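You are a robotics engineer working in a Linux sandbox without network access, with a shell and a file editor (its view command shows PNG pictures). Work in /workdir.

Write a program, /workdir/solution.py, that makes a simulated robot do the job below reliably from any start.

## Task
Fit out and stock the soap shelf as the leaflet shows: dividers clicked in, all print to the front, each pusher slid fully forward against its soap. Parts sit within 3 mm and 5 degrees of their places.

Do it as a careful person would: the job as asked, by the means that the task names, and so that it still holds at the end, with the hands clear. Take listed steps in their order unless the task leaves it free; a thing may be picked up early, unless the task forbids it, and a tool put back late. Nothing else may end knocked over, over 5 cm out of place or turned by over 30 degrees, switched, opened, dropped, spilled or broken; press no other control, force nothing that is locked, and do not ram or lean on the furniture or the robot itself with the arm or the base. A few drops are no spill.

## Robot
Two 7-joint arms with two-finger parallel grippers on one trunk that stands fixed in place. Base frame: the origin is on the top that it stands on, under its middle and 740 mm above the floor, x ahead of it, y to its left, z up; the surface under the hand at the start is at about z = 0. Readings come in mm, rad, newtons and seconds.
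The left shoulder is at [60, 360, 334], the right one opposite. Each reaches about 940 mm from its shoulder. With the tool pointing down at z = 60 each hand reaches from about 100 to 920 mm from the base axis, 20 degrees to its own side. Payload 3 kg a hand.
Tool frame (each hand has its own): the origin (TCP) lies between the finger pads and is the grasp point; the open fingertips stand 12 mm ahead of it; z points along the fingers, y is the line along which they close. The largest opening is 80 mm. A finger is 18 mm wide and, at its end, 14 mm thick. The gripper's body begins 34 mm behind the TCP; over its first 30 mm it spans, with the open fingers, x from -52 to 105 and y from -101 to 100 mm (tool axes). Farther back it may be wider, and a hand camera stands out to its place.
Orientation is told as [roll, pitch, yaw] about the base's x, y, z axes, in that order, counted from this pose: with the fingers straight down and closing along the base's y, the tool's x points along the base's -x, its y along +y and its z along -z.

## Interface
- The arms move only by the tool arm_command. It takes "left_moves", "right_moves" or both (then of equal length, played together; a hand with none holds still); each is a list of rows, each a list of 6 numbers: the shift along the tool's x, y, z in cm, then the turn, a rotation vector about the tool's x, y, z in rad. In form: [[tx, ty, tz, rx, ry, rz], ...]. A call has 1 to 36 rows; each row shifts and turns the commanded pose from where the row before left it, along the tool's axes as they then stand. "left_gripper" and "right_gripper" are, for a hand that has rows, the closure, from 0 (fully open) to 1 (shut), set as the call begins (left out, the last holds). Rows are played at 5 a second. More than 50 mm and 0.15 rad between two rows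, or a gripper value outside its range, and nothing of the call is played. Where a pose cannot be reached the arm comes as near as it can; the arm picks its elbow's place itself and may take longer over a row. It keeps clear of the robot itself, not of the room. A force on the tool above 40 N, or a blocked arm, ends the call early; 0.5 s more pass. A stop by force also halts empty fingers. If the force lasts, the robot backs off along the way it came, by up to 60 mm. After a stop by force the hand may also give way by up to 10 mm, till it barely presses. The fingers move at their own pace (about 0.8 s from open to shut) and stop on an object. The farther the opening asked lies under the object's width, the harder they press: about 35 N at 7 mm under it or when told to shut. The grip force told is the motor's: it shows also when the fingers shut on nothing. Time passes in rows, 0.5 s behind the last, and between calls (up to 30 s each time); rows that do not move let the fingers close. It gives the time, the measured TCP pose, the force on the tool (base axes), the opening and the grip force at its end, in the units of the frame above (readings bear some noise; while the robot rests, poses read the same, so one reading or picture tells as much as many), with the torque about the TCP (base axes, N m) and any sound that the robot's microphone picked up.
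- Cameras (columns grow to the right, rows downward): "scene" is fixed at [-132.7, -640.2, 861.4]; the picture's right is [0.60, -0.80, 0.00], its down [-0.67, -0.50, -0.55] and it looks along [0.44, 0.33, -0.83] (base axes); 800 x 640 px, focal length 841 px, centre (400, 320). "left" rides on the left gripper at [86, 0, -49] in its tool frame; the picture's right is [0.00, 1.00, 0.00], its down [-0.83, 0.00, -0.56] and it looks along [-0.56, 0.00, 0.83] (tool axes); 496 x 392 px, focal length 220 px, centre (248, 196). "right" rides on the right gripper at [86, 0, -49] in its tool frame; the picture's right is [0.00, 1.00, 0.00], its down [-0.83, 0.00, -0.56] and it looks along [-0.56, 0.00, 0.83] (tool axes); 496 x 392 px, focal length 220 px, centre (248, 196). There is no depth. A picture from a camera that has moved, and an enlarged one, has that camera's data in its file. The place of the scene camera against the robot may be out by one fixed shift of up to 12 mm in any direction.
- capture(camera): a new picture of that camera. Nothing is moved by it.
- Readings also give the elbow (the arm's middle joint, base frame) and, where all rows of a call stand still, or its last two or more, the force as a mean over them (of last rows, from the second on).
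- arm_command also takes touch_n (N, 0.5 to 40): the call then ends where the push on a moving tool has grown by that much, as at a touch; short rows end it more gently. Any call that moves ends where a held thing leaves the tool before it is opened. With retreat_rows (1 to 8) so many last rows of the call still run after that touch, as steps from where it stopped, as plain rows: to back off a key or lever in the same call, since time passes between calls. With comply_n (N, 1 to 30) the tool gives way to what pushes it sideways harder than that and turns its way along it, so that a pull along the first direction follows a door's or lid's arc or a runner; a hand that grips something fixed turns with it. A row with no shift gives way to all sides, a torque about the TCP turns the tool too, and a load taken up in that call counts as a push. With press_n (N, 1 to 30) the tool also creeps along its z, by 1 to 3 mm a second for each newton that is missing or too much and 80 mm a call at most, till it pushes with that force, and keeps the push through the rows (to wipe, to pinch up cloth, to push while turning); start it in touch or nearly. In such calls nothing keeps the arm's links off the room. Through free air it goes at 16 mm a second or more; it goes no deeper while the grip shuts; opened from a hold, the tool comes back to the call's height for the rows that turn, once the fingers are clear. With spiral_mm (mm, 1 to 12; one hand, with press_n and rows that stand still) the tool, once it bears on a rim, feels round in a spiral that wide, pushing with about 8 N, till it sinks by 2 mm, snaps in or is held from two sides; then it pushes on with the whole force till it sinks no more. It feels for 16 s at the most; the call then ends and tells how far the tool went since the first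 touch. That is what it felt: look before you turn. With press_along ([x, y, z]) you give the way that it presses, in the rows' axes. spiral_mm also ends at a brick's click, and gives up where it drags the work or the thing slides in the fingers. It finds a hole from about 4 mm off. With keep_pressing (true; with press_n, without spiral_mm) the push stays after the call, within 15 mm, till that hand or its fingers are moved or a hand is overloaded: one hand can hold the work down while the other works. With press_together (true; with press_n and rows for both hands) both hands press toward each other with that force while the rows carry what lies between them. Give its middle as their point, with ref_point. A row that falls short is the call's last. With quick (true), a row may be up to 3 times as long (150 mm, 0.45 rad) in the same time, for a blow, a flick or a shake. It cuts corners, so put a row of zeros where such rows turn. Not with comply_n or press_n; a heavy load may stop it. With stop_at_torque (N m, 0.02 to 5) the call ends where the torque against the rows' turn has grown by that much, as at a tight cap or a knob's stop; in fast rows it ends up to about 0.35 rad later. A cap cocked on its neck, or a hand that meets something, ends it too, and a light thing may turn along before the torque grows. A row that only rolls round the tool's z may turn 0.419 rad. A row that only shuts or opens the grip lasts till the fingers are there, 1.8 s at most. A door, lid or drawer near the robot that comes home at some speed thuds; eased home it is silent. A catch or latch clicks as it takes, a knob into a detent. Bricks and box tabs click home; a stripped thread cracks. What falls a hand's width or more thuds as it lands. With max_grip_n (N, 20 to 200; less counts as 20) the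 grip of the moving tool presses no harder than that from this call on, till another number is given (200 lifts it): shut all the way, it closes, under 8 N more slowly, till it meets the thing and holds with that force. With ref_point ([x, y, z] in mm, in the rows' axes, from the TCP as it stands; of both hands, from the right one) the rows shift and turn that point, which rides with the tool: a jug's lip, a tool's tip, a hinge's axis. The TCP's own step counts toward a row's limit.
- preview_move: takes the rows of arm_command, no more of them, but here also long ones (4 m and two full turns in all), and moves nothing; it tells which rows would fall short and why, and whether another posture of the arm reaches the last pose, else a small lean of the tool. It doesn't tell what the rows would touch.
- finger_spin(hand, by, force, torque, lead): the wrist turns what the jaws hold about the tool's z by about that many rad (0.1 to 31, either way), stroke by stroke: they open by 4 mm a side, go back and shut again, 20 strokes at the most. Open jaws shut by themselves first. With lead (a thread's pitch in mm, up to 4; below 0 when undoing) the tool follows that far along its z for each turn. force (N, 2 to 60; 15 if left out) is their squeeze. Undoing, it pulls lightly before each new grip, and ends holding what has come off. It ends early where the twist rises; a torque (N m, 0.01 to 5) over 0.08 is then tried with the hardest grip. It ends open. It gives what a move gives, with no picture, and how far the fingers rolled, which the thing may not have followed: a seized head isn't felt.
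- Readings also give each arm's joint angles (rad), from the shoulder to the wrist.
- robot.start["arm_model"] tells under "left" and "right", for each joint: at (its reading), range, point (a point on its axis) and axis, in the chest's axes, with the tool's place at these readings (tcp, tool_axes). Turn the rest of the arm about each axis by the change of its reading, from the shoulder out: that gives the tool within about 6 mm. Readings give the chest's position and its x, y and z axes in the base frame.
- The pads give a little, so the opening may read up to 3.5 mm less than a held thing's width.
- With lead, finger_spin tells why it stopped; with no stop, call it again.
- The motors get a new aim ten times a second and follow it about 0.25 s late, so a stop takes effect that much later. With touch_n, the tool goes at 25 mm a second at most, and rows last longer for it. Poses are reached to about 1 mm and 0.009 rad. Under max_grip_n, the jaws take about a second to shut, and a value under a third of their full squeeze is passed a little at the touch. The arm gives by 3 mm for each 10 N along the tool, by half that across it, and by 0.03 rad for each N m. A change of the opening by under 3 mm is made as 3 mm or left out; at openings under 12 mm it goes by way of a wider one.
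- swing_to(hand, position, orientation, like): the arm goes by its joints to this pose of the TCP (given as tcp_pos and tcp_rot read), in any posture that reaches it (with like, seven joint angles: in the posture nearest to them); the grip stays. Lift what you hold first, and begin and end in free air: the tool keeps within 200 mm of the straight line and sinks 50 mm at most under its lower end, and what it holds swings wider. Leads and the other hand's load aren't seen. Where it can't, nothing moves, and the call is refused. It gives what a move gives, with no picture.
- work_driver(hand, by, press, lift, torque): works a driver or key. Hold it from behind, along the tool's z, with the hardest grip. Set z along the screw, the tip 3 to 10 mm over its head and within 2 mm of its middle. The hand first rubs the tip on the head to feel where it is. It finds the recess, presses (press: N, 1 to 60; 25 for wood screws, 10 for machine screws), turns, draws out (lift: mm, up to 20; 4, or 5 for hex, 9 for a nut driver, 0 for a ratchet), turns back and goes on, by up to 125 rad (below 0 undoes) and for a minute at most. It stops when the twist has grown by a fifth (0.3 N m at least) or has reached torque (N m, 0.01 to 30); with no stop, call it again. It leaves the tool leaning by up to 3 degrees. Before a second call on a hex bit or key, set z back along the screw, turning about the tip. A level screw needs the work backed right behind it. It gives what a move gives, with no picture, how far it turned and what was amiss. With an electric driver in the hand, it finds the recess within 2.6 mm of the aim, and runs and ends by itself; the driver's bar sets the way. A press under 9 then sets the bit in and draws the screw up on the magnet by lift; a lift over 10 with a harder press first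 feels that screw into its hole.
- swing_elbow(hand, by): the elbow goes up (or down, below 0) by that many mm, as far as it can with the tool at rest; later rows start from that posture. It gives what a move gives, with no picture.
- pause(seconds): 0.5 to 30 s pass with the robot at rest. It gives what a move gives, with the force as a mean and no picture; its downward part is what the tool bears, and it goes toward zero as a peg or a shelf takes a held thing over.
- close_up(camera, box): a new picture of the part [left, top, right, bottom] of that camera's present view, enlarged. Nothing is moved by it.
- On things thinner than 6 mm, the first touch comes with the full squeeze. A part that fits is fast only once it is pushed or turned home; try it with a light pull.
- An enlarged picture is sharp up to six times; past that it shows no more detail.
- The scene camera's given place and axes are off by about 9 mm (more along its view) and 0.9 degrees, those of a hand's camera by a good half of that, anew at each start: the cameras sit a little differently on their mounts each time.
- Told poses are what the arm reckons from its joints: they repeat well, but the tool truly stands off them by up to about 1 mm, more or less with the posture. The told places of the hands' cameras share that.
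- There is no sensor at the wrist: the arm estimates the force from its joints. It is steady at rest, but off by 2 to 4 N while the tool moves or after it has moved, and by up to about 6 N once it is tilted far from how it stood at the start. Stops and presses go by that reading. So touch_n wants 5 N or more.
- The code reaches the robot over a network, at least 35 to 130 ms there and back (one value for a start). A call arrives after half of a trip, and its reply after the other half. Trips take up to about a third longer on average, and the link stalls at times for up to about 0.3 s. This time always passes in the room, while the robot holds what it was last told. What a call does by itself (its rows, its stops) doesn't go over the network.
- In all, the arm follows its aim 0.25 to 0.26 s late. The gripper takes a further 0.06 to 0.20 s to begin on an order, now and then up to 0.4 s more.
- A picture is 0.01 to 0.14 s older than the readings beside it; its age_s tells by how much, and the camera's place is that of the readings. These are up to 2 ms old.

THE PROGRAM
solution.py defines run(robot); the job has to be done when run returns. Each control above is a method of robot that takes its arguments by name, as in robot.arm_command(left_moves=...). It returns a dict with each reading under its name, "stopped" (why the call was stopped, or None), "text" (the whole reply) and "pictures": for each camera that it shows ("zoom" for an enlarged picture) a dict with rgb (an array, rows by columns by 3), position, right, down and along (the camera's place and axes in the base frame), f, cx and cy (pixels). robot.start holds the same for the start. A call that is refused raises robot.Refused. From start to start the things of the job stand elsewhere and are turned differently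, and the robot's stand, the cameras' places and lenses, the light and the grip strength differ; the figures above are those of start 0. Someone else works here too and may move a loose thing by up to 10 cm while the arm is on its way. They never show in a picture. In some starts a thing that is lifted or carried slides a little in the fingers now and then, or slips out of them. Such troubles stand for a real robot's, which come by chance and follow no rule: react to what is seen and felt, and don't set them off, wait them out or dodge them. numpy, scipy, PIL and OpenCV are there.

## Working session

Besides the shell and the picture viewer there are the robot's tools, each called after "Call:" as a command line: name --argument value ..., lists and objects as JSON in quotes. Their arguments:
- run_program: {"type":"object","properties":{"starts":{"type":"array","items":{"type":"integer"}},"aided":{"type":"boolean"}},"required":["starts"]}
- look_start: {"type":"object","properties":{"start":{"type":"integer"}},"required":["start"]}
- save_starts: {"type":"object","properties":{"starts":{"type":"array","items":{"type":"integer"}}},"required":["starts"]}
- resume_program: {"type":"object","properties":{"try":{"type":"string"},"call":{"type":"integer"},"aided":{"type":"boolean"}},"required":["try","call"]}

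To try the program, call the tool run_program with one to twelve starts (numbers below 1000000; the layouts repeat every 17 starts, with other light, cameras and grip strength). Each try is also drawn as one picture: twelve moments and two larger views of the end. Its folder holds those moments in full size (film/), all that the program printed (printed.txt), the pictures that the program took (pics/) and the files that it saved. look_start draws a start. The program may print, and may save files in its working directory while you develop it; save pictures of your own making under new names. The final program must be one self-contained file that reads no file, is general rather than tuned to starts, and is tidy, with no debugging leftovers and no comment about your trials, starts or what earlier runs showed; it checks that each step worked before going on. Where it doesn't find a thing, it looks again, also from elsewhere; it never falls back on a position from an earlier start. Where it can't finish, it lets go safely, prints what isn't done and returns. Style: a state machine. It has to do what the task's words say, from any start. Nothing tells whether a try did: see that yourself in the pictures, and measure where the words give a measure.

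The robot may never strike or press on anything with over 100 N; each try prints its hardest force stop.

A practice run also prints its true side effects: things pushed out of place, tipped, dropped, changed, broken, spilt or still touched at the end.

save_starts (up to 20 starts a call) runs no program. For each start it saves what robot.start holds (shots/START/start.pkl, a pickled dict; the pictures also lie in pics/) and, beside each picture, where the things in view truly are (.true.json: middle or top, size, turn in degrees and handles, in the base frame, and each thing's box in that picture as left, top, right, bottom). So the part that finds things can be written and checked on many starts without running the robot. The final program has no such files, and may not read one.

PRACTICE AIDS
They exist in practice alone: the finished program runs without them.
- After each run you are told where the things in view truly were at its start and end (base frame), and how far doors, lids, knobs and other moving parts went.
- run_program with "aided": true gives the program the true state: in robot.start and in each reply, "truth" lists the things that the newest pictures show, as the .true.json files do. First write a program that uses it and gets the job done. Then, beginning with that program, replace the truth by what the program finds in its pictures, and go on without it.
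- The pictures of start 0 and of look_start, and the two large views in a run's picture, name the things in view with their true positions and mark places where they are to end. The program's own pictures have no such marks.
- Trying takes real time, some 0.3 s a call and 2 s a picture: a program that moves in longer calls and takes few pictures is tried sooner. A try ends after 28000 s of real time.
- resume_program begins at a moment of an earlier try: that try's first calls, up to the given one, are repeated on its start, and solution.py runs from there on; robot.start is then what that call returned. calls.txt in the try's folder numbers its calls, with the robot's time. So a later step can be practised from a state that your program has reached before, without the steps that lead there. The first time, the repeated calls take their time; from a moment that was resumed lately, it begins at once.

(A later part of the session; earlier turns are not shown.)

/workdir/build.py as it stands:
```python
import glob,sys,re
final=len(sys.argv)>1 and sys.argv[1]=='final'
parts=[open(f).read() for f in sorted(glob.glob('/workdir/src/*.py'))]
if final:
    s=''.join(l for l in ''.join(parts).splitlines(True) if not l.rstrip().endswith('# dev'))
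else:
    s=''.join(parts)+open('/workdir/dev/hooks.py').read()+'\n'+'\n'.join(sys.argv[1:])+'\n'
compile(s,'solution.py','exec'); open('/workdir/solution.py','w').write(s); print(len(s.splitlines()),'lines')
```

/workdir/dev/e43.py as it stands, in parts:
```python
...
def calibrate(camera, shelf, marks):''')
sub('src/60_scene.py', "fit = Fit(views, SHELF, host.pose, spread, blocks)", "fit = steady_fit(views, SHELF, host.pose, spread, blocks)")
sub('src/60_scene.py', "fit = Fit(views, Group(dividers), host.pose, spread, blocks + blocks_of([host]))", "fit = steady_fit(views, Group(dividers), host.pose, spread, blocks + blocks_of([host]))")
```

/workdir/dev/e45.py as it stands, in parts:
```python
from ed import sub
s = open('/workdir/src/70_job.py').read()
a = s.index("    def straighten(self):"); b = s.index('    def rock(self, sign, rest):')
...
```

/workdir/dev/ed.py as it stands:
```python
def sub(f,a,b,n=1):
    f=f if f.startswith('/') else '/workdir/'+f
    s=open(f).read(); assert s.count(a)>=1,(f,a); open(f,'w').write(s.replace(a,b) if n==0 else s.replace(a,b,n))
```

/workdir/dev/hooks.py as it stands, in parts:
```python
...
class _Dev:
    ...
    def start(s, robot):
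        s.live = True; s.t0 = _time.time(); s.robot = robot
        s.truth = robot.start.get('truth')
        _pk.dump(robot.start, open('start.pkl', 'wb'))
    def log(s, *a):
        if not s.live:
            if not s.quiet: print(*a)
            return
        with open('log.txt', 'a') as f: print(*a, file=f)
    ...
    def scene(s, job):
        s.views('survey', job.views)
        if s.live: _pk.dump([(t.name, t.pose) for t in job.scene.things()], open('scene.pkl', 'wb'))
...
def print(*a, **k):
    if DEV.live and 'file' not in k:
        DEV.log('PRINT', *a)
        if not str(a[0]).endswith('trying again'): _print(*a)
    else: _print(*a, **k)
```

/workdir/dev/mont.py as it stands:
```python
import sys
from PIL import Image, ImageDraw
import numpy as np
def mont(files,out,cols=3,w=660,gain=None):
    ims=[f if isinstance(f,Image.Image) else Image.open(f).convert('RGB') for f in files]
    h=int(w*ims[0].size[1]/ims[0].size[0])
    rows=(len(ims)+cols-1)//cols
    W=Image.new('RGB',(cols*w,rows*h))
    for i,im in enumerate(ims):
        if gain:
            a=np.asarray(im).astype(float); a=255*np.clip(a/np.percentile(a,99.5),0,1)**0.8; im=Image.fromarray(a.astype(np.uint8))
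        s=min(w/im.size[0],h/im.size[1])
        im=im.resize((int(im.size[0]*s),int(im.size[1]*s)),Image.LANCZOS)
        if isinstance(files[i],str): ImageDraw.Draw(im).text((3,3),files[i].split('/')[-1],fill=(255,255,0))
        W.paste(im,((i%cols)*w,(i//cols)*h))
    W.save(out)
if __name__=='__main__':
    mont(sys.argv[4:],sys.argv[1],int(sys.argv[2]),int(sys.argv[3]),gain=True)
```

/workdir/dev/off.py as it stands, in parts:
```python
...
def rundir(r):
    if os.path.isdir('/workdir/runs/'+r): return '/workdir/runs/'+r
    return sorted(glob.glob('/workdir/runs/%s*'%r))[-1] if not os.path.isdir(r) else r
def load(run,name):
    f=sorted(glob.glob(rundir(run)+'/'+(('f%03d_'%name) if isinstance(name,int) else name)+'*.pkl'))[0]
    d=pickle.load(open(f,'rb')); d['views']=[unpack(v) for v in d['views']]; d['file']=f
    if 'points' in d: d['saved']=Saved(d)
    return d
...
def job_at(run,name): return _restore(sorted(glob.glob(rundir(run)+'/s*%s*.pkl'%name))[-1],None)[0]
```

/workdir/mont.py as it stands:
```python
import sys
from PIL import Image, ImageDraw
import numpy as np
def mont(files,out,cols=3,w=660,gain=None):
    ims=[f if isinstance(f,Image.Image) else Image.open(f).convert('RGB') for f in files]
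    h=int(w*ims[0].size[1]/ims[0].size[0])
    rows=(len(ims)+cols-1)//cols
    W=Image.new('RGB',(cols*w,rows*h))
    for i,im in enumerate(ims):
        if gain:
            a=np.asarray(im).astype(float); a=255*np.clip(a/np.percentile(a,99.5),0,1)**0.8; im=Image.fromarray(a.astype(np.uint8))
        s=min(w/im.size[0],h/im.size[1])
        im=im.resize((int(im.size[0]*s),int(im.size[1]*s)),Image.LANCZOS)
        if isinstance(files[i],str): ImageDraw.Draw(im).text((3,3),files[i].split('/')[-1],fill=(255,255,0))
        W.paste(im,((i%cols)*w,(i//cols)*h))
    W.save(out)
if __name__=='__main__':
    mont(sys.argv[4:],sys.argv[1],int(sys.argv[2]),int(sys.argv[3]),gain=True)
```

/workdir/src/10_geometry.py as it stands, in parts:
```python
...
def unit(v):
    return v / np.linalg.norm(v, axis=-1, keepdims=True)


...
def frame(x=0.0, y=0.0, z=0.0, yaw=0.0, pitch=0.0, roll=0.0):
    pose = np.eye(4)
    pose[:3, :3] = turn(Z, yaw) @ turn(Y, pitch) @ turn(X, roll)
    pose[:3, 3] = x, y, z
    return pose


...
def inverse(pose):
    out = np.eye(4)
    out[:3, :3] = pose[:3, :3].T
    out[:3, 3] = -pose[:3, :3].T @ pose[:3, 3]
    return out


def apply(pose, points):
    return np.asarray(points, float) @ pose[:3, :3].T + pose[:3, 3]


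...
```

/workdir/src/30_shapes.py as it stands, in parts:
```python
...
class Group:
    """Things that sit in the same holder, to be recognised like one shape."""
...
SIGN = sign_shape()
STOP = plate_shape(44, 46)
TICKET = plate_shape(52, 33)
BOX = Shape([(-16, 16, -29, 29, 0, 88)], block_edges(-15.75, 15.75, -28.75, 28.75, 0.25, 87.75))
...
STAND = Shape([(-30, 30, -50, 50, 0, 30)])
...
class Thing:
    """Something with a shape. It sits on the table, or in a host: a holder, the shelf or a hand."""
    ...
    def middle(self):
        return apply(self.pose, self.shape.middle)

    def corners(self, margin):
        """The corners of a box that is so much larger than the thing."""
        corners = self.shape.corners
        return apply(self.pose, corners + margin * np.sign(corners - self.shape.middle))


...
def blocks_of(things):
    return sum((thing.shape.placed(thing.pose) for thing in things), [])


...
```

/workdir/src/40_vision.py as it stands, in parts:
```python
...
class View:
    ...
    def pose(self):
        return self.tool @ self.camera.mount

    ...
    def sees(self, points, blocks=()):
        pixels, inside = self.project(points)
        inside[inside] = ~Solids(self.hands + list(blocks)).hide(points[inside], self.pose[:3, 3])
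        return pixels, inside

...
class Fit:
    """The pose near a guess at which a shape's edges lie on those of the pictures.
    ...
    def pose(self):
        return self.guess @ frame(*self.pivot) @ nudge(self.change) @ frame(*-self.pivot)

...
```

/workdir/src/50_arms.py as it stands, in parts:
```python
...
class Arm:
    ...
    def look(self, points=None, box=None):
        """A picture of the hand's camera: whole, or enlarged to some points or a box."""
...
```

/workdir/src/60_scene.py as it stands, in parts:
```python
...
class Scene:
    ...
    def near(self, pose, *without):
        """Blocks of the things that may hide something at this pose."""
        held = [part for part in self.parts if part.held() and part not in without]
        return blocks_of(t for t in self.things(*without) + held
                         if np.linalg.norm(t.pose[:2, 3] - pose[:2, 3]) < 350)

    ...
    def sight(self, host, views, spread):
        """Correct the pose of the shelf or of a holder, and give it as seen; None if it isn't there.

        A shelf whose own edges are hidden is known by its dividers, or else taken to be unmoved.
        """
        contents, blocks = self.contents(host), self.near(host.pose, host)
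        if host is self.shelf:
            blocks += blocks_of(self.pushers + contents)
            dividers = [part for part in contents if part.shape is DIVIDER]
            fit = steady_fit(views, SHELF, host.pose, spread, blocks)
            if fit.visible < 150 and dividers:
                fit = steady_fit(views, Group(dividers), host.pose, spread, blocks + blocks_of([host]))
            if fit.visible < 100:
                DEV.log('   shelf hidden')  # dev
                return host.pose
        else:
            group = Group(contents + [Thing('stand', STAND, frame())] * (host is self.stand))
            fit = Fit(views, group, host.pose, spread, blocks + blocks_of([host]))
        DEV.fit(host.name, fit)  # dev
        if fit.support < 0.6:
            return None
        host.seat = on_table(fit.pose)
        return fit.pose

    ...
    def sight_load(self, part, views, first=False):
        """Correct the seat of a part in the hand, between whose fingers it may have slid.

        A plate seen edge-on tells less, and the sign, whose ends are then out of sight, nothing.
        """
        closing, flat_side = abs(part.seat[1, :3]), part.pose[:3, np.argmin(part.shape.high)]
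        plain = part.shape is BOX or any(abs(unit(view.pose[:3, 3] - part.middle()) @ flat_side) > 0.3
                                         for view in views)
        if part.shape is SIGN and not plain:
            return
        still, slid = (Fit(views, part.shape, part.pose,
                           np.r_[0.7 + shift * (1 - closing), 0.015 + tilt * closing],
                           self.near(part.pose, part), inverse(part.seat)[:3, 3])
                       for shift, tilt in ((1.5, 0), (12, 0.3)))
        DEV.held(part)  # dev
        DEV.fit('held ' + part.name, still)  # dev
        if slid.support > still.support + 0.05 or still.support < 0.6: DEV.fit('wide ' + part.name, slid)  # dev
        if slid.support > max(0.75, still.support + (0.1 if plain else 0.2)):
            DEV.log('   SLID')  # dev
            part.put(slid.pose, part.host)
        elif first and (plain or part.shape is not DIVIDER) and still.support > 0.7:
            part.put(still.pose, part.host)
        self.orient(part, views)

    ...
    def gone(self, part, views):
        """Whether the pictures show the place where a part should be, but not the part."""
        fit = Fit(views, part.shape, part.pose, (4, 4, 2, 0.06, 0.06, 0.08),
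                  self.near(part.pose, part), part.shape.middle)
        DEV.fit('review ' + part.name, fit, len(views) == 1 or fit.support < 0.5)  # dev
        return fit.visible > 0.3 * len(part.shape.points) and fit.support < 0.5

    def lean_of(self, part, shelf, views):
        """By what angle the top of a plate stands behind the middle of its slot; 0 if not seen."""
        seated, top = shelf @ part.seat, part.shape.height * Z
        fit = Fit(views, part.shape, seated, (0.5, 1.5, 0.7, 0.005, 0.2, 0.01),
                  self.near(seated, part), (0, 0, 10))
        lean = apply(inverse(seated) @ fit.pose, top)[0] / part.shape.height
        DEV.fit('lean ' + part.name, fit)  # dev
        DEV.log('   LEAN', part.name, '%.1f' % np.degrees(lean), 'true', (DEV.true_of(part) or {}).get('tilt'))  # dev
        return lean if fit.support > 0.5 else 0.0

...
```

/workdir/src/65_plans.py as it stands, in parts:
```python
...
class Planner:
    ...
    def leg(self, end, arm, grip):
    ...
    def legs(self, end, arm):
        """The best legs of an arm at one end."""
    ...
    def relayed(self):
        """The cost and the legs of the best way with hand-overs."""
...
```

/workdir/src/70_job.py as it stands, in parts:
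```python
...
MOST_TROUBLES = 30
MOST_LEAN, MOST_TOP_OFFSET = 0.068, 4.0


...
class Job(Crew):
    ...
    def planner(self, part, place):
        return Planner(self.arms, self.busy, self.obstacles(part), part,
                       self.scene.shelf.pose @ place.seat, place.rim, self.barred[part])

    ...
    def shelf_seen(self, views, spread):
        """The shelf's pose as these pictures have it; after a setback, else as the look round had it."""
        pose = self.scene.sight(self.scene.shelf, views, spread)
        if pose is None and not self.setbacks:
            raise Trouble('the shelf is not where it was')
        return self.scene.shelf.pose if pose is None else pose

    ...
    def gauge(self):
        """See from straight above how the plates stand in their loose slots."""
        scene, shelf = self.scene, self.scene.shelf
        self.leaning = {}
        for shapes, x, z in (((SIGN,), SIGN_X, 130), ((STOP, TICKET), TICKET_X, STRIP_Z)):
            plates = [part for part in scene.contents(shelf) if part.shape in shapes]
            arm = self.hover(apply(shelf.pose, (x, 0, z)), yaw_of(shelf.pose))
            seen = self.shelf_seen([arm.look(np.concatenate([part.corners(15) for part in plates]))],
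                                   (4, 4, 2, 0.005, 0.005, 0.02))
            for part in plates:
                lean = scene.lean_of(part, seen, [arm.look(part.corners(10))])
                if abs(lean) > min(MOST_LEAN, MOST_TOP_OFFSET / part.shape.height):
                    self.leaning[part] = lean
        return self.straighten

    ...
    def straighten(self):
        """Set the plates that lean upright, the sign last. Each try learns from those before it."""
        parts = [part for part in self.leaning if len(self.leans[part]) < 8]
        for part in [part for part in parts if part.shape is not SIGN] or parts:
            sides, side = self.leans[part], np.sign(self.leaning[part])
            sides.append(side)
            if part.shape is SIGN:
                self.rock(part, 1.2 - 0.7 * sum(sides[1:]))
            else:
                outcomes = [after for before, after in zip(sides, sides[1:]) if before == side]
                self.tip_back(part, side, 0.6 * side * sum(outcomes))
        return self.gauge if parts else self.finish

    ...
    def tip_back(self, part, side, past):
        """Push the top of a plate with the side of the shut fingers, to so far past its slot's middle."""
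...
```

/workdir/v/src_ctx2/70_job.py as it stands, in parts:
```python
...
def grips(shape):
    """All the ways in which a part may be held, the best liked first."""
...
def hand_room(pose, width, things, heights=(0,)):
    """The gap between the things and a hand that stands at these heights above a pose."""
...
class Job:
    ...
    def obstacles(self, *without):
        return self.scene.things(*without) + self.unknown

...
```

View /workdir/v/a.png

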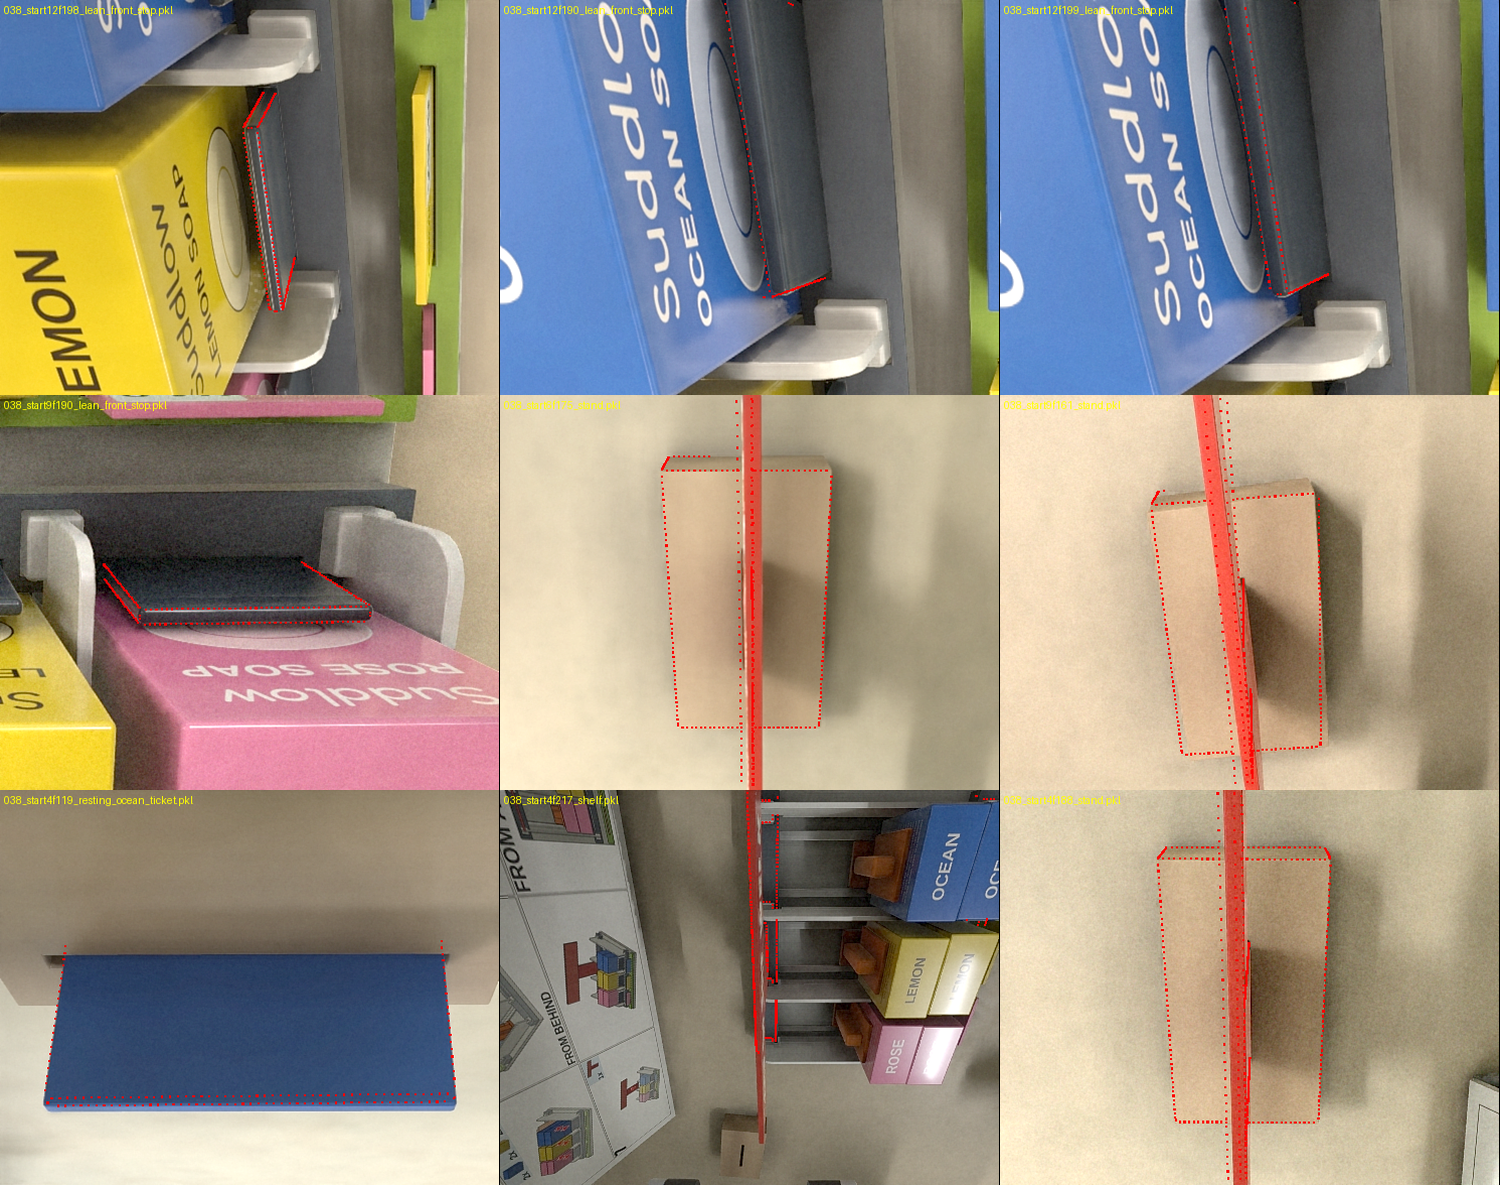

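```bash
cd /workdir/dev; cat > p1.py <<'E'
from ed import sub
sub('src/60_scene.py', """        else:
            group = Group(contents + [Thing('stand', STAND, frame())] * (host is self.stand))
            fit = Fit(views, group, host.pose, spread, blocks + blocks_of([host]))
""", """        elif host is self.stand:
            fit = Fit(views, STAND, host.pose, spread, blocks + blocks_of(contents))
        else:
            fit = Fit(views, Group(contents), host.pose, spread, blocks + blocks_of([host]))
""")
sub('src/60_scene.py', """        A plate seen edge-on tells less, and the sign, whose ends are then out of sight, nothing.
        \"\"\"
        closing, flat_side = abs(part.seat[1, :3]), part.pose[:3, np.argmin(part.shape.high)]
        plain = part.shape is BOX or any(abs(unit(view.pose[:3, 3] - part.middle()) @ flat_side) > 0.3
                                         for view in views)
        if part.shape is SIGN and not plain:
            return
        still, slid = (Fit(views, part.shape, part.pose,
                           np.r_[0.7 + shift * (1 - closing), 0.015 + tilt * closing],
                           self.near(part.pose, part), inverse(part.seat)[:3, 3])
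                       for shift, tilt in ((1.5, 0), (12, 0.3)))
""", """        A plate seen edge-on tells less. The sign, whose ends are then out of sight, tells nothing,
        nor does a part that is much hidden by other things.
        \"\"\"
        closing, flat_side = abs(part.seat[1, :3]), part.pose[:3, np.argmin(part.shape.high)]
        plain = part.shape is BOX or any(abs(unit(view.pose[:3, 3] - part.middle()) @ flat_side) > 0.3
                                         for view in views)
        others, points = self.near(part.pose, part), apply(part.pose, part.shape.points)
        in_sight, in_view = (sum(view.sees(points, blocks)[1].sum() for view in views)
                             for blocks in (others, []))
        if in_sight < 0.7 * in_view or part.shape is SIGN and not plain:
            return
        still, slid = (Fit(views, part.shape, part.pose,
                           np.r_[0.7 + shift * (1 - closing), 0.015 + tilt * closing],
                           others, inverse(part.seat)[:3, 3])
                       for shift, tilt in ((1.5, 0), (12, 0.3)))
""")
sub('src/60_scene.py', """        fit = Fit(views, part.shape, part.pose, (4, 4, 2, 0.06, 0.06, 0.08),
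""", """        fit = Fit(views, part.shape, part.pose, (4, 4, 2, 0.06, 0.16 if part.shape is TICKET else 0.06, 0.08),
""")
sub('src/60_scene.py', """        \"\"\"By what angle the top of a plate stands behind the middle of its slot; 0 if not seen.\"\"\"""", """        \"\"\"How far the top of a plate stands behind the middle of its slot; 0 if it is not seen.\"\"\"""")
sub('src/60_scene.py', """top)[0] / part.shape.height
""", """top)[0]
""")
sub('src/60_scene.py', """'%.1f' % np.degrees(lean), 'true'""", """'%.1f mm' % lean, 'true'""")
sub('src/70_job.py', """MOST_LEAN, MOST_TOP_OFFSET = 0.068, 4.0
""", """UPRIGHT = {SIGN: (-4.0, 4.0), TICKET: (-2.25, 2.25), STOP: (-1.4, np.inf)}   # a top from its slot, in mm
""")
sub('src/70_job.py', """            seen = self.shelf_seen([arm.look(np.concatenate([part.corners(15) for part in plates]))],
                                   (4, 4, 2, 0.005, 0.005, 0.02))
            for part in plates:
                lean = scene.lean_of(part, seen, [arm.look(part.corners(10))])
                if abs(lean) > min(MOST_LEAN, MOST_TOP_OFFSET / part.shape.height):
                    self.leaning[part] = lean
""", """            view = arm.look(np.concatenate([part.corners(15) for part in plates]))
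            seen = scene.sight(shelf, [view], (4, 4, 2, 0.005, 0.005, 0.02))
            for part in plates:
                lean = scene.lean_of(part, shelf.pose if seen is None else seen, [arm.look(part.corners(10))])
                if not UPRIGHT[part.shape][0] < lean < UPRIGHT[part.shape][1]:
                    self.leaning[part] = lean
""")
E
python3 p1.py; cat > t42.py <<'E'
from off import *
job=job_at('038_start5','837_choose')
part=[p for p in job.scene.parts if p.name=='rose ticket'][0]
sh=job.scene.shelf.pose
print(inverse(sh)@part.pose, apply(inverse(sh),part.corners(0)))
things=job.obstacles(part); out=[]
for g in grips(TICKET):
    tool=part.pose@g.tool
    if tool[2,2]>-0.62: continue
    out.append((max(hand_room(things,tool,o,(2.5*g.pinch,12,25,50,75)) for o in (g.wide,g.loose)),g.label,g.width))
for o in sorted(out,reverse=True)[:12]: print(o)
for r in ('038_start9',):
    s=pickle.load(open(rundir(r)+'/start.pkl','rb'))['truth']; e=pickle.load(open(rundir(r)+'/end_truth.pkl','rb'))
    for T in (s,e): print([(t['name'],t.get('centre'),t.get('yaw')) for t in T if 'centre' in t and not any(w in t['name'] for w in ('soap box','ticket','divider','stop'))])
E
python3 t42.py
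```

```text
[[   0.17    0.1     0.98 -117.78]
 [  -0.09    0.99   -0.08   67.37]
 [  -0.98   -0.08    0.18   26.85]
 [   0.      0.      0.      1.  ]] [[-120.54   41.71   30.31]
 [ -88.17   39.     36.11]
 [-115.52   93.31   26.33]
 [ -83.14   90.61   32.13]
 [-120.04   41.43   27.36]
 [ -87.66   38.73   33.16]
 [-115.01   93.04   23.39]
 [ -82.64   90.33   29.19]]
(np.float32(1.9691658), 'x/y o2.6 l12 a-9', 52)
(np.float32(1.9691658), 'x/Y o2.6 l-12 a9', 52)
(np.float32(1.8193928), 'x/y o8 l36 a0', 52)
(np.float32(1.5904951), 'x/y o5 l24 a0', 52)
(np.float32(1.5904951), 'x/Y o5 l-24 a0', 52)
(np.float32(0.47895336), 'x/y o8 l24 a0', 52)
(np.float32(0.47895336), 'x/Y o8 l-24 a0', 52)
(np.float32(0.31119442), 'x/y o2.6 l12 a0', 52)
(np.float32(0.31119442), 'x/Y o2.6 l-12 a0', 52)
(np.float32(-0.03519535), 'x/y o5 l12 a0', 52)
(np.float32(-0.03519535), 'x/Y o5 l-12 a0', 52)
(np.float32(-0.2841835), 'x/y o5 l24 a-9', 52)
[('offer sign', [449.0, 394.0, 82.0], -82.0)]
[('offer sign', [434.0, 151.0, 90.0], -90.0)]
```

```bash
cd /workdir/dev; cat > t42.py <<'E'
from off import *
job=job_at('038_start5','837_choose')
part=[p for p in job.scene.parts if p.name=='rose ticket'][0]
print(job.barred[part], job.wanted[0].name)
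P=job.planner(part,job.wanted[0])
for g in grips(TICKET):
    f=P.fit('take',g)
    if f: print(g.label,f,[P.leg('take',a,g) and round(P.leg('take',a,g).cost,1) for a in job.arms])
for a in job.arms: print(a.side,[(round(c,1),l.grip.label) for c,l in P.legs('take',a)][:5],[(round(c,1),l.grip.label) for c,l in P.legs('give',a)][:5])
print(P.relayed())
E
python3 t42.py; cat ../src/50_arms.py | sed -n 1,150p
```

```text
set() rose ticket
x/y o8 l36 a0 (np.float32(3.0), 68, 0) [None, None]
x/Y o2.6 l-12 a9 (np.float32(4.5), 59, 0) [None, None]
x/y o2.6 l12 a-9 (np.float32(4.5), 59, 0) [None, None]
left [] [(np.float64(5.1), 'Z/y o13 l10 a0'), (np.float64(5.3), 'Z/y o9 l10 a0'), (np.float64(6.1), 'Z/y o13 l10 a6'), (np.float64(6.1), 'Z/y o13 l10 a-6'), (np.float64(6.3), 'Z/y o9 l10 a6')]
right [] [(np.float64(1.3), 'Z/y o13 l10 a0'), (np.float64(1.6), 'Z/y o9 l10 a0'), (np.float64(1.9), 'Z/y o13 l17 a0'), (np.float64(2.3), 'Z/y o13 l10 a6'), (np.float64(2.3), 'Z/y o13 l10 a-6')]
(inf, [])


# -------------------------------------------------------------------------------------- arms

SAFE_Z = 125.0                     # hands and loads travel with their lowest point above this
SHOULDER_MARGIN = 20.0             # the robot keeps this much more distance from the other shoulder
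STILL = [0.0] * 6
RESTS = np.array([[-1.40, -0.60, 0.45, 2.46, 0.30, 1.25, -0.3],     # hand out to the side, with
                  [-0.87, -0.65, 0.00, 2.47, 0.00, 1.30, 0.0],      # the shoulder turned in
                  [-0.30, -0.65, -0.52, 2.47, -0.32, 1.28, 0.3],    # different ways
                  [0.20, -0.72, -0.89, 2.37, -0.56, 1.32, 0.3],
                  [0.50, -0.64, -1.06, 2.23, -0.57, 1.30, 0.3],
                  [0.75, -0.80, -1.16, 2.17, -0.73, 1.42, 0.4]])


def above(tool, height):
    """The pose so far over a tool pose, setting out square to the line along which it closes."""
    return frame(*(height * Z - min(height, 40) * tool[2, 1] * tool[:3, 1])) @ tool


def behind(tool, distance):
    return tool @ frame(z=-distance)


def path_from(tool, length, way=above):
    return [way(tool, part) for part in np.linspace(0, length, int(length / 22) + 2)]


def rows_through(poses):
    return [(step_of(inverse(a) @ b) * (0.1, 0.1, 0.1, 1, 1, 1)).tolist()
            for a, b in zip(poses, poses[1:])]


class Trouble(Exception):
    """A step did not go as it should."""


class Slip(Trouble):
    """What a hand held has left its fingers."""


class Space:
    """How much room the postures of one arm leave to the things and to the robot itself."""

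    def __init__(self, arm, things, on_tool, other_q=None):
        self.chain, self.on_tool = arm.chain, on_tool
        self.solids = Solids([(t.pose, block) for t in things
                              for block in (t.shape.blocks if t.host is None else [t.shape.bounds])])
        other_q = arm.other.q if other_q is None else other_q
        centres, self.other_radii = arm.other.chain.balls(other_q[None], arm.other.balls())
        self.other_centres = centres[0]
        self.other_radii[2] += SHOULDER_MARGIN
        link = np.r_[self.chain.ball_link, np.full(len(on_tool), 7)]
        self.pairs = np.nonzero((link[:, None] >= 5) & (link <= 1)
                                | (link[:, None] == 7) & (link <= 3))
        self.swinging = np.arange(len(link)) >= 4
        self.hand, self.other_hand = link == 7, len(self.chain.ball_link)

    def room(self, q, floor=0.0, hand=True):
        """The least gap of each posture. Without hand, it may near the things and the other hand."""
        centres, radii = self.chain.balls(q, self.on_tool)
        judged = self.swinging if hand else self.swinging & ~self.hand
        things = np.minimum(self.solids.distance(centres[:, judged]), centres[:, judged, 2] - floor)
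        other = cdist(centres.reshape(-1, 3), self.other_centres) - self.other_radii
        other = other.reshape(len(q), len(radii), -1)
        if not hand:
            other[:, self.hand, self.other_hand - 2:] = np.inf
            other[:, self.other_hand - 2:, self.other_hand:] = np.inf
        other = other.min(2)
        a, b = self.pairs
        own = np.linalg.norm(centres[:, a] - centres[:, b], axis=2) - radii[a] - radii[b]
        return np.min([(things - radii[judged]).min(1), (other - radii).min(1) - 28,
                       own.min(1) + 5], 0)

    def lowest(self, q):
        centres, radii = self.chain.balls(q, self.on_tool)
        return (centres[..., 2] - radii).min(1)

    def postures(self, path):
        """Postures at the end of a path of tool poses that rows can follow, and their costs."""
        q = self.chain.solve(path[0])
        cost = np.zeros(len(q))
        for k, pose in enumerate(path):
            if len(q):
                before = q
                q, arrived = self.chain.follow(q, pose)
                slack, swing = self.chain.slack(q).min(1), abs(q - before).max(1)
                last = k == len(path) - 1
                room = self.room(q, hand=last) if last or k % 3 == 0 else np.full(len(q), 99)
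                cost = np.maximum(cost, 3 * ramp(slack, 0.25, 0.03) + 3 * ramp(room, 30, 0)
                                  + 3 * ramp(swing, 0.1, 0.3))
                good = arrived & (slack > 0.03) & (room > 3) & (swing < 0.3)
                q, cost = q[good], cost[good]
        return q, cost + 0.25 * abs(q[:, 4]) + 0.2 * abs(q[:, 2])

    def lift(self, tool, foot, rim):
        """The cost of working at a tool pose, and how far to rise from it before travelling."""
        best = np.inf, None
        for penalty, height in ((0, max(SAFE_Z, rim + 50)), (2, rim + 50), (3.5, rim + 20)):
            if penalty < best[0] and len(self.chain.solve(tool)):
                cost = penalty + self.postures(path_from(tool, height - foot))[1].min(initial=np.inf)
                best = min(best, (cost, height - foot), key=lambda option: option[0])
        return best

    def route(self, start, goal, refused):
        """Postures to swing through, by the shortest free way among random stepping stones."""
        ends = np.array([start, goal])
        floor = min(SAFE_Z - 25, self.lowest(ends).min() - 20)
        at_ends = self.room(ends, floor) - 2

        def free(q):
            away = abs(q[:, None] - ends).max(2)
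            return self.room(q, floor) > np.minimum(25, (at_ends + 40 * away).min(1))

        def passable(a, b):
            line = np.linspace(a, b, int(abs(b - a).max() / 0.03) + 2)
            banned = any(abs(line - q).max(1).min() < 0.15 for q in refused)
            return not banned and free(line[::6]).all() and free(line).all()

        random, stones, known = np.random.default_rng(len(refused)), ends, {}
        for spread in (0.15, 0.3, 0.5, 0.8, 1.2, 0.4):
            new = start + (goal - start) * np.clip(random.uniform(-0.2, 1.2, (120, 1)), 0, 1)
            new = new + random.normal(0, spread, new.shape)
            new = new[self.chain.slack(new).min(1) > 0.08]
            stones = np.r_[stones, new[free(new)][:35]]
            length = np.linalg.norm(stones[:, None] - stones, axis=2) + 0.05
            for edge in (edge for edge, passes in known.items() if not passes):
                length[edge] = length[edge[::-1]] = 0
            for _ in range(150):
                total, after = dijkstra(length, indices=1, return_predecessors=True)
                if not np.isfinite(total[0]):
                    break
                way = [0]
                while way[-1] != 1:
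                    edge = (way[-1], after[way[-1]])
                    if edge not in known:
                        known[edge] = passable(*stones[list(edge)])
                    if not known[edge]:
                        length[edge] = length[edge[::-1]] = 0
                        break
                    way.append(edge[1])
                else:
                    return stones[way]
        return None


class Arm:
    """One arm with its hand and camera: its last readings and its plain moves."""

    def __init__(self, robot, side):
```

```bash
cd /workdir; cat > dev/res.sh <<'E'
#!/bin/bash
# res.sh RUN STATE [nth from end] : prints snapshot and call number
d=/workdir/runs/$1; n=${3:-1}
line=$(grep -n "^== $2 " $d/log.txt | tail -$n | head -1); ln=${line%%:*}; c=$(echo "$line" | sed 's/.*call \([0-9]*\).*/\1/')
r=$(head -$ln $d/log.txt | grep -c '^refused')
printf "%s/s%04d_%s.pkl call %d\n" $d $c $2 $((c-r))
E
chmod +x dev/res.sh; dev/res.sh 038_start12 gauge 1; grep -c "^== gauge" runs/038_start12/log.txt; tail -3 runs/038_start12/calls.txt | cut -c1-150
```

```text
/workdir/runs/038_start12/s0932_gauge.pkl call 888
4
903 1265.1 s swing_to
904 1265.1 s capture
905 1265.2 s capture
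```

```bash
cd /workdir; python3 build.py "DEV.opts=dict(resume='/workdir/runs/038_start12/s0932_gauge.pkl')"; ls -d runs/038_start12
```

```text
2680 lines
runs/038_start12
```

Call:
resume_program --try "038_start12" --call 888 --aided true

```text
start 12: the program ran to its end; ended at 1324 s after 58 calls; force stops 0; side effects: none; picture: runs/039_start12/film.png
truly, at the start (base frame, mm): front stop middle [320.0, -568.0, 27.0], turned -103.0 degrees; rose soap ticket middle [242.0, -550.0, 21.0], turned -103.0 degrees; rose soap box middle [567.0, 177.0, 44.0], turned 30.0 degrees; rose soap box middle [279.0, 89.0, 44.0], turned 62.0 degrees; front stop middle [359.0, -577.0, 27.0], turned -103.0 degrees; lemon soap ticket middle [281.0, -559.0, 21.0], turned -103.0 degrees; lemon soap box middle [113.0, 177.0, 44.0], turned -11.0 degrees; lemon soap box middle [482.0, 75.0, 44.0], turned 3.0 degrees; front stop middle [398.0, -586.0, 27.0], turned -103.0 degrees; ocean soap ticket middle [203.0, -541.0, 21.0], turned -103.0 degrees; ocean soap box middle [291.0, 342.0, 44.0], turned -10.0 degrees; ocean soap box middle [197.0, 7.0, 44.0], turned -18.0 degrees; offer sign middle [429.0, 172.0, 82.0], turned -91.0 degrees; divider middle [292.0, -318.0, 30.0], turned -102.0 degrees; divider middle [284.0, -353.0, 30.0], turned -102.0 degrees; divider middle [276.0, -388.0, 30.0], turned -102.0 degrees
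truly, at the end (base frame, mm): front stop middle [274.0, -84.0, 35.0], turned -90.0 degrees; rose soap ticket middle [234.0, -85.0, 29.0], turned -89.0 degrees; rose soap box middle [294.0, -84.0, 60.0], turned -90.0 degrees; rose soap box middle [326.0, -84.0, 60.0], turned -90.0 degrees; front stop middle [274.0, -150.0, 35.0], turned -90.0 degrees; lemon soap ticket middle [234.0, -150.0, 29.0], turned -90.0 degrees; lemon soap box middle [326.0, -149.0, 60.0], turned -90.0 degrees; lemon soap box middle [294.0, -150.0, 60.0], turned -90.0 degrees; front stop middle [273.0, -216.0, 35.0], turned -90.0 degrees; ocean soap ticket middle [234.0, -215.0, 29.0], turned -90.0 degrees; ocean soap box middle [294.0, -216.0, 60.0], turned -90.0 degrees; ocean soap box middle [326.0, -215.0, 60.0], turned -90.0 degrees; offer sign middle [435.0, -149.0, 90.0], turned -90.0 degrees; divider middle [350.0, -183.0, 38.0], turned -90.0 degrees; divider middle [350.0, -117.0, 38.0], turned -90.0 degrees; divider middle [350.0, -51.0, 38.0], turned -90.0 degrees
The shelf is fitted out and stocked.
```

```bash
cd /workdir; grep -E "^==|LEAN|VERDICT|nudged|TROUBLE" runs/039_start12/log.txt | cut -c1-150; cat dev/ends.py
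```

```text
== gauge  call 932 t=0 real=0
   LEAN sign 2.3 mm true 1
   LEAN front stop -1.8 mm true 3
   LEAN front stop -2.2 mm true 4
   LEAN front stop 0.6 mm true 0
   LEAN ocean ticket 0.3 mm true 0
   LEAN rose ticket 0.1 mm true 0
   LEAN lemon ticket -0.1 mm true 0
== straighten  call 943 t=1257 real=4
   nudged front stop -1.0 [261.3 -83.8  63.5] [ 3.13 -0.    0.31]
   nudged front stop -1.0 [ 261.7 -150.4   62.8] [ 0.    2.94 -0.  ]
== gauge  call 968 t=1302 real=17
   LEAN sign 2.5 mm true 1
   LEAN front stop 2.6 mm true 3
   LEAN front stop 3.7 mm true 3
   LEAN front stop 0.6 mm true 0
   LEAN ocean ticket 0.2 mm true 0
   LEAN rose ticket -0.0 mm true 0
   LEAN lemon ticket -0.3 mm true 0
== straighten  call 984 t=1315 real=23
== finish  call 984 t=1315 real=23
VERDICT ['divider ?', 'sign [2.1 1.3 0.5] tilt 1 yaw 0']
import pickle,glob,sys,numpy as np
for f in sorted(glob.glob('/workdir/runs/%s*/end_truth.pkl'%(sys.argv[1] if len(sys.argv)>1 else ''))):
    T=pickle.load(open(f,'rb')); D=[t for t in T if 'divider' in t['name'] and t['centre'][2]>35]
    if not D: continue
    x0=np.mean([t['centre'][0] for t in D]); o=[]
    for key,dx in(('ticket',-116.1),('front stop',-77.3),('offer sign',83),('box',None)):
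        for t in sorted([t for t in T if key in t['name'] and 'centre' in t],key=lambda t:t['centre'][1]):
            if dx is not None: o.append('%s %+.1f/%s'%(key[:2],t['centre'][0]-x0-dx,t['tilt']))
    print(f.split('/')[-2],x0,' '.join(o))
print([t for t in T if 'sign' in t['name'] or 'ticket' in t['name']][:3])
```

```bash
cd /workdir/dev; cat > p1.py <<'E'
from ed import sub
sub('src/70_job.py', "self.tip_back(part, side, 0.6 * side * sum(outcomes))", "self.tip_back(part, side, 0.6 * side * sum(outcomes) - 1.2 * (part.shape is STOP))")
E
python3 p1.py; cd ..; python3 build.py
```

```text
2680 lines
```

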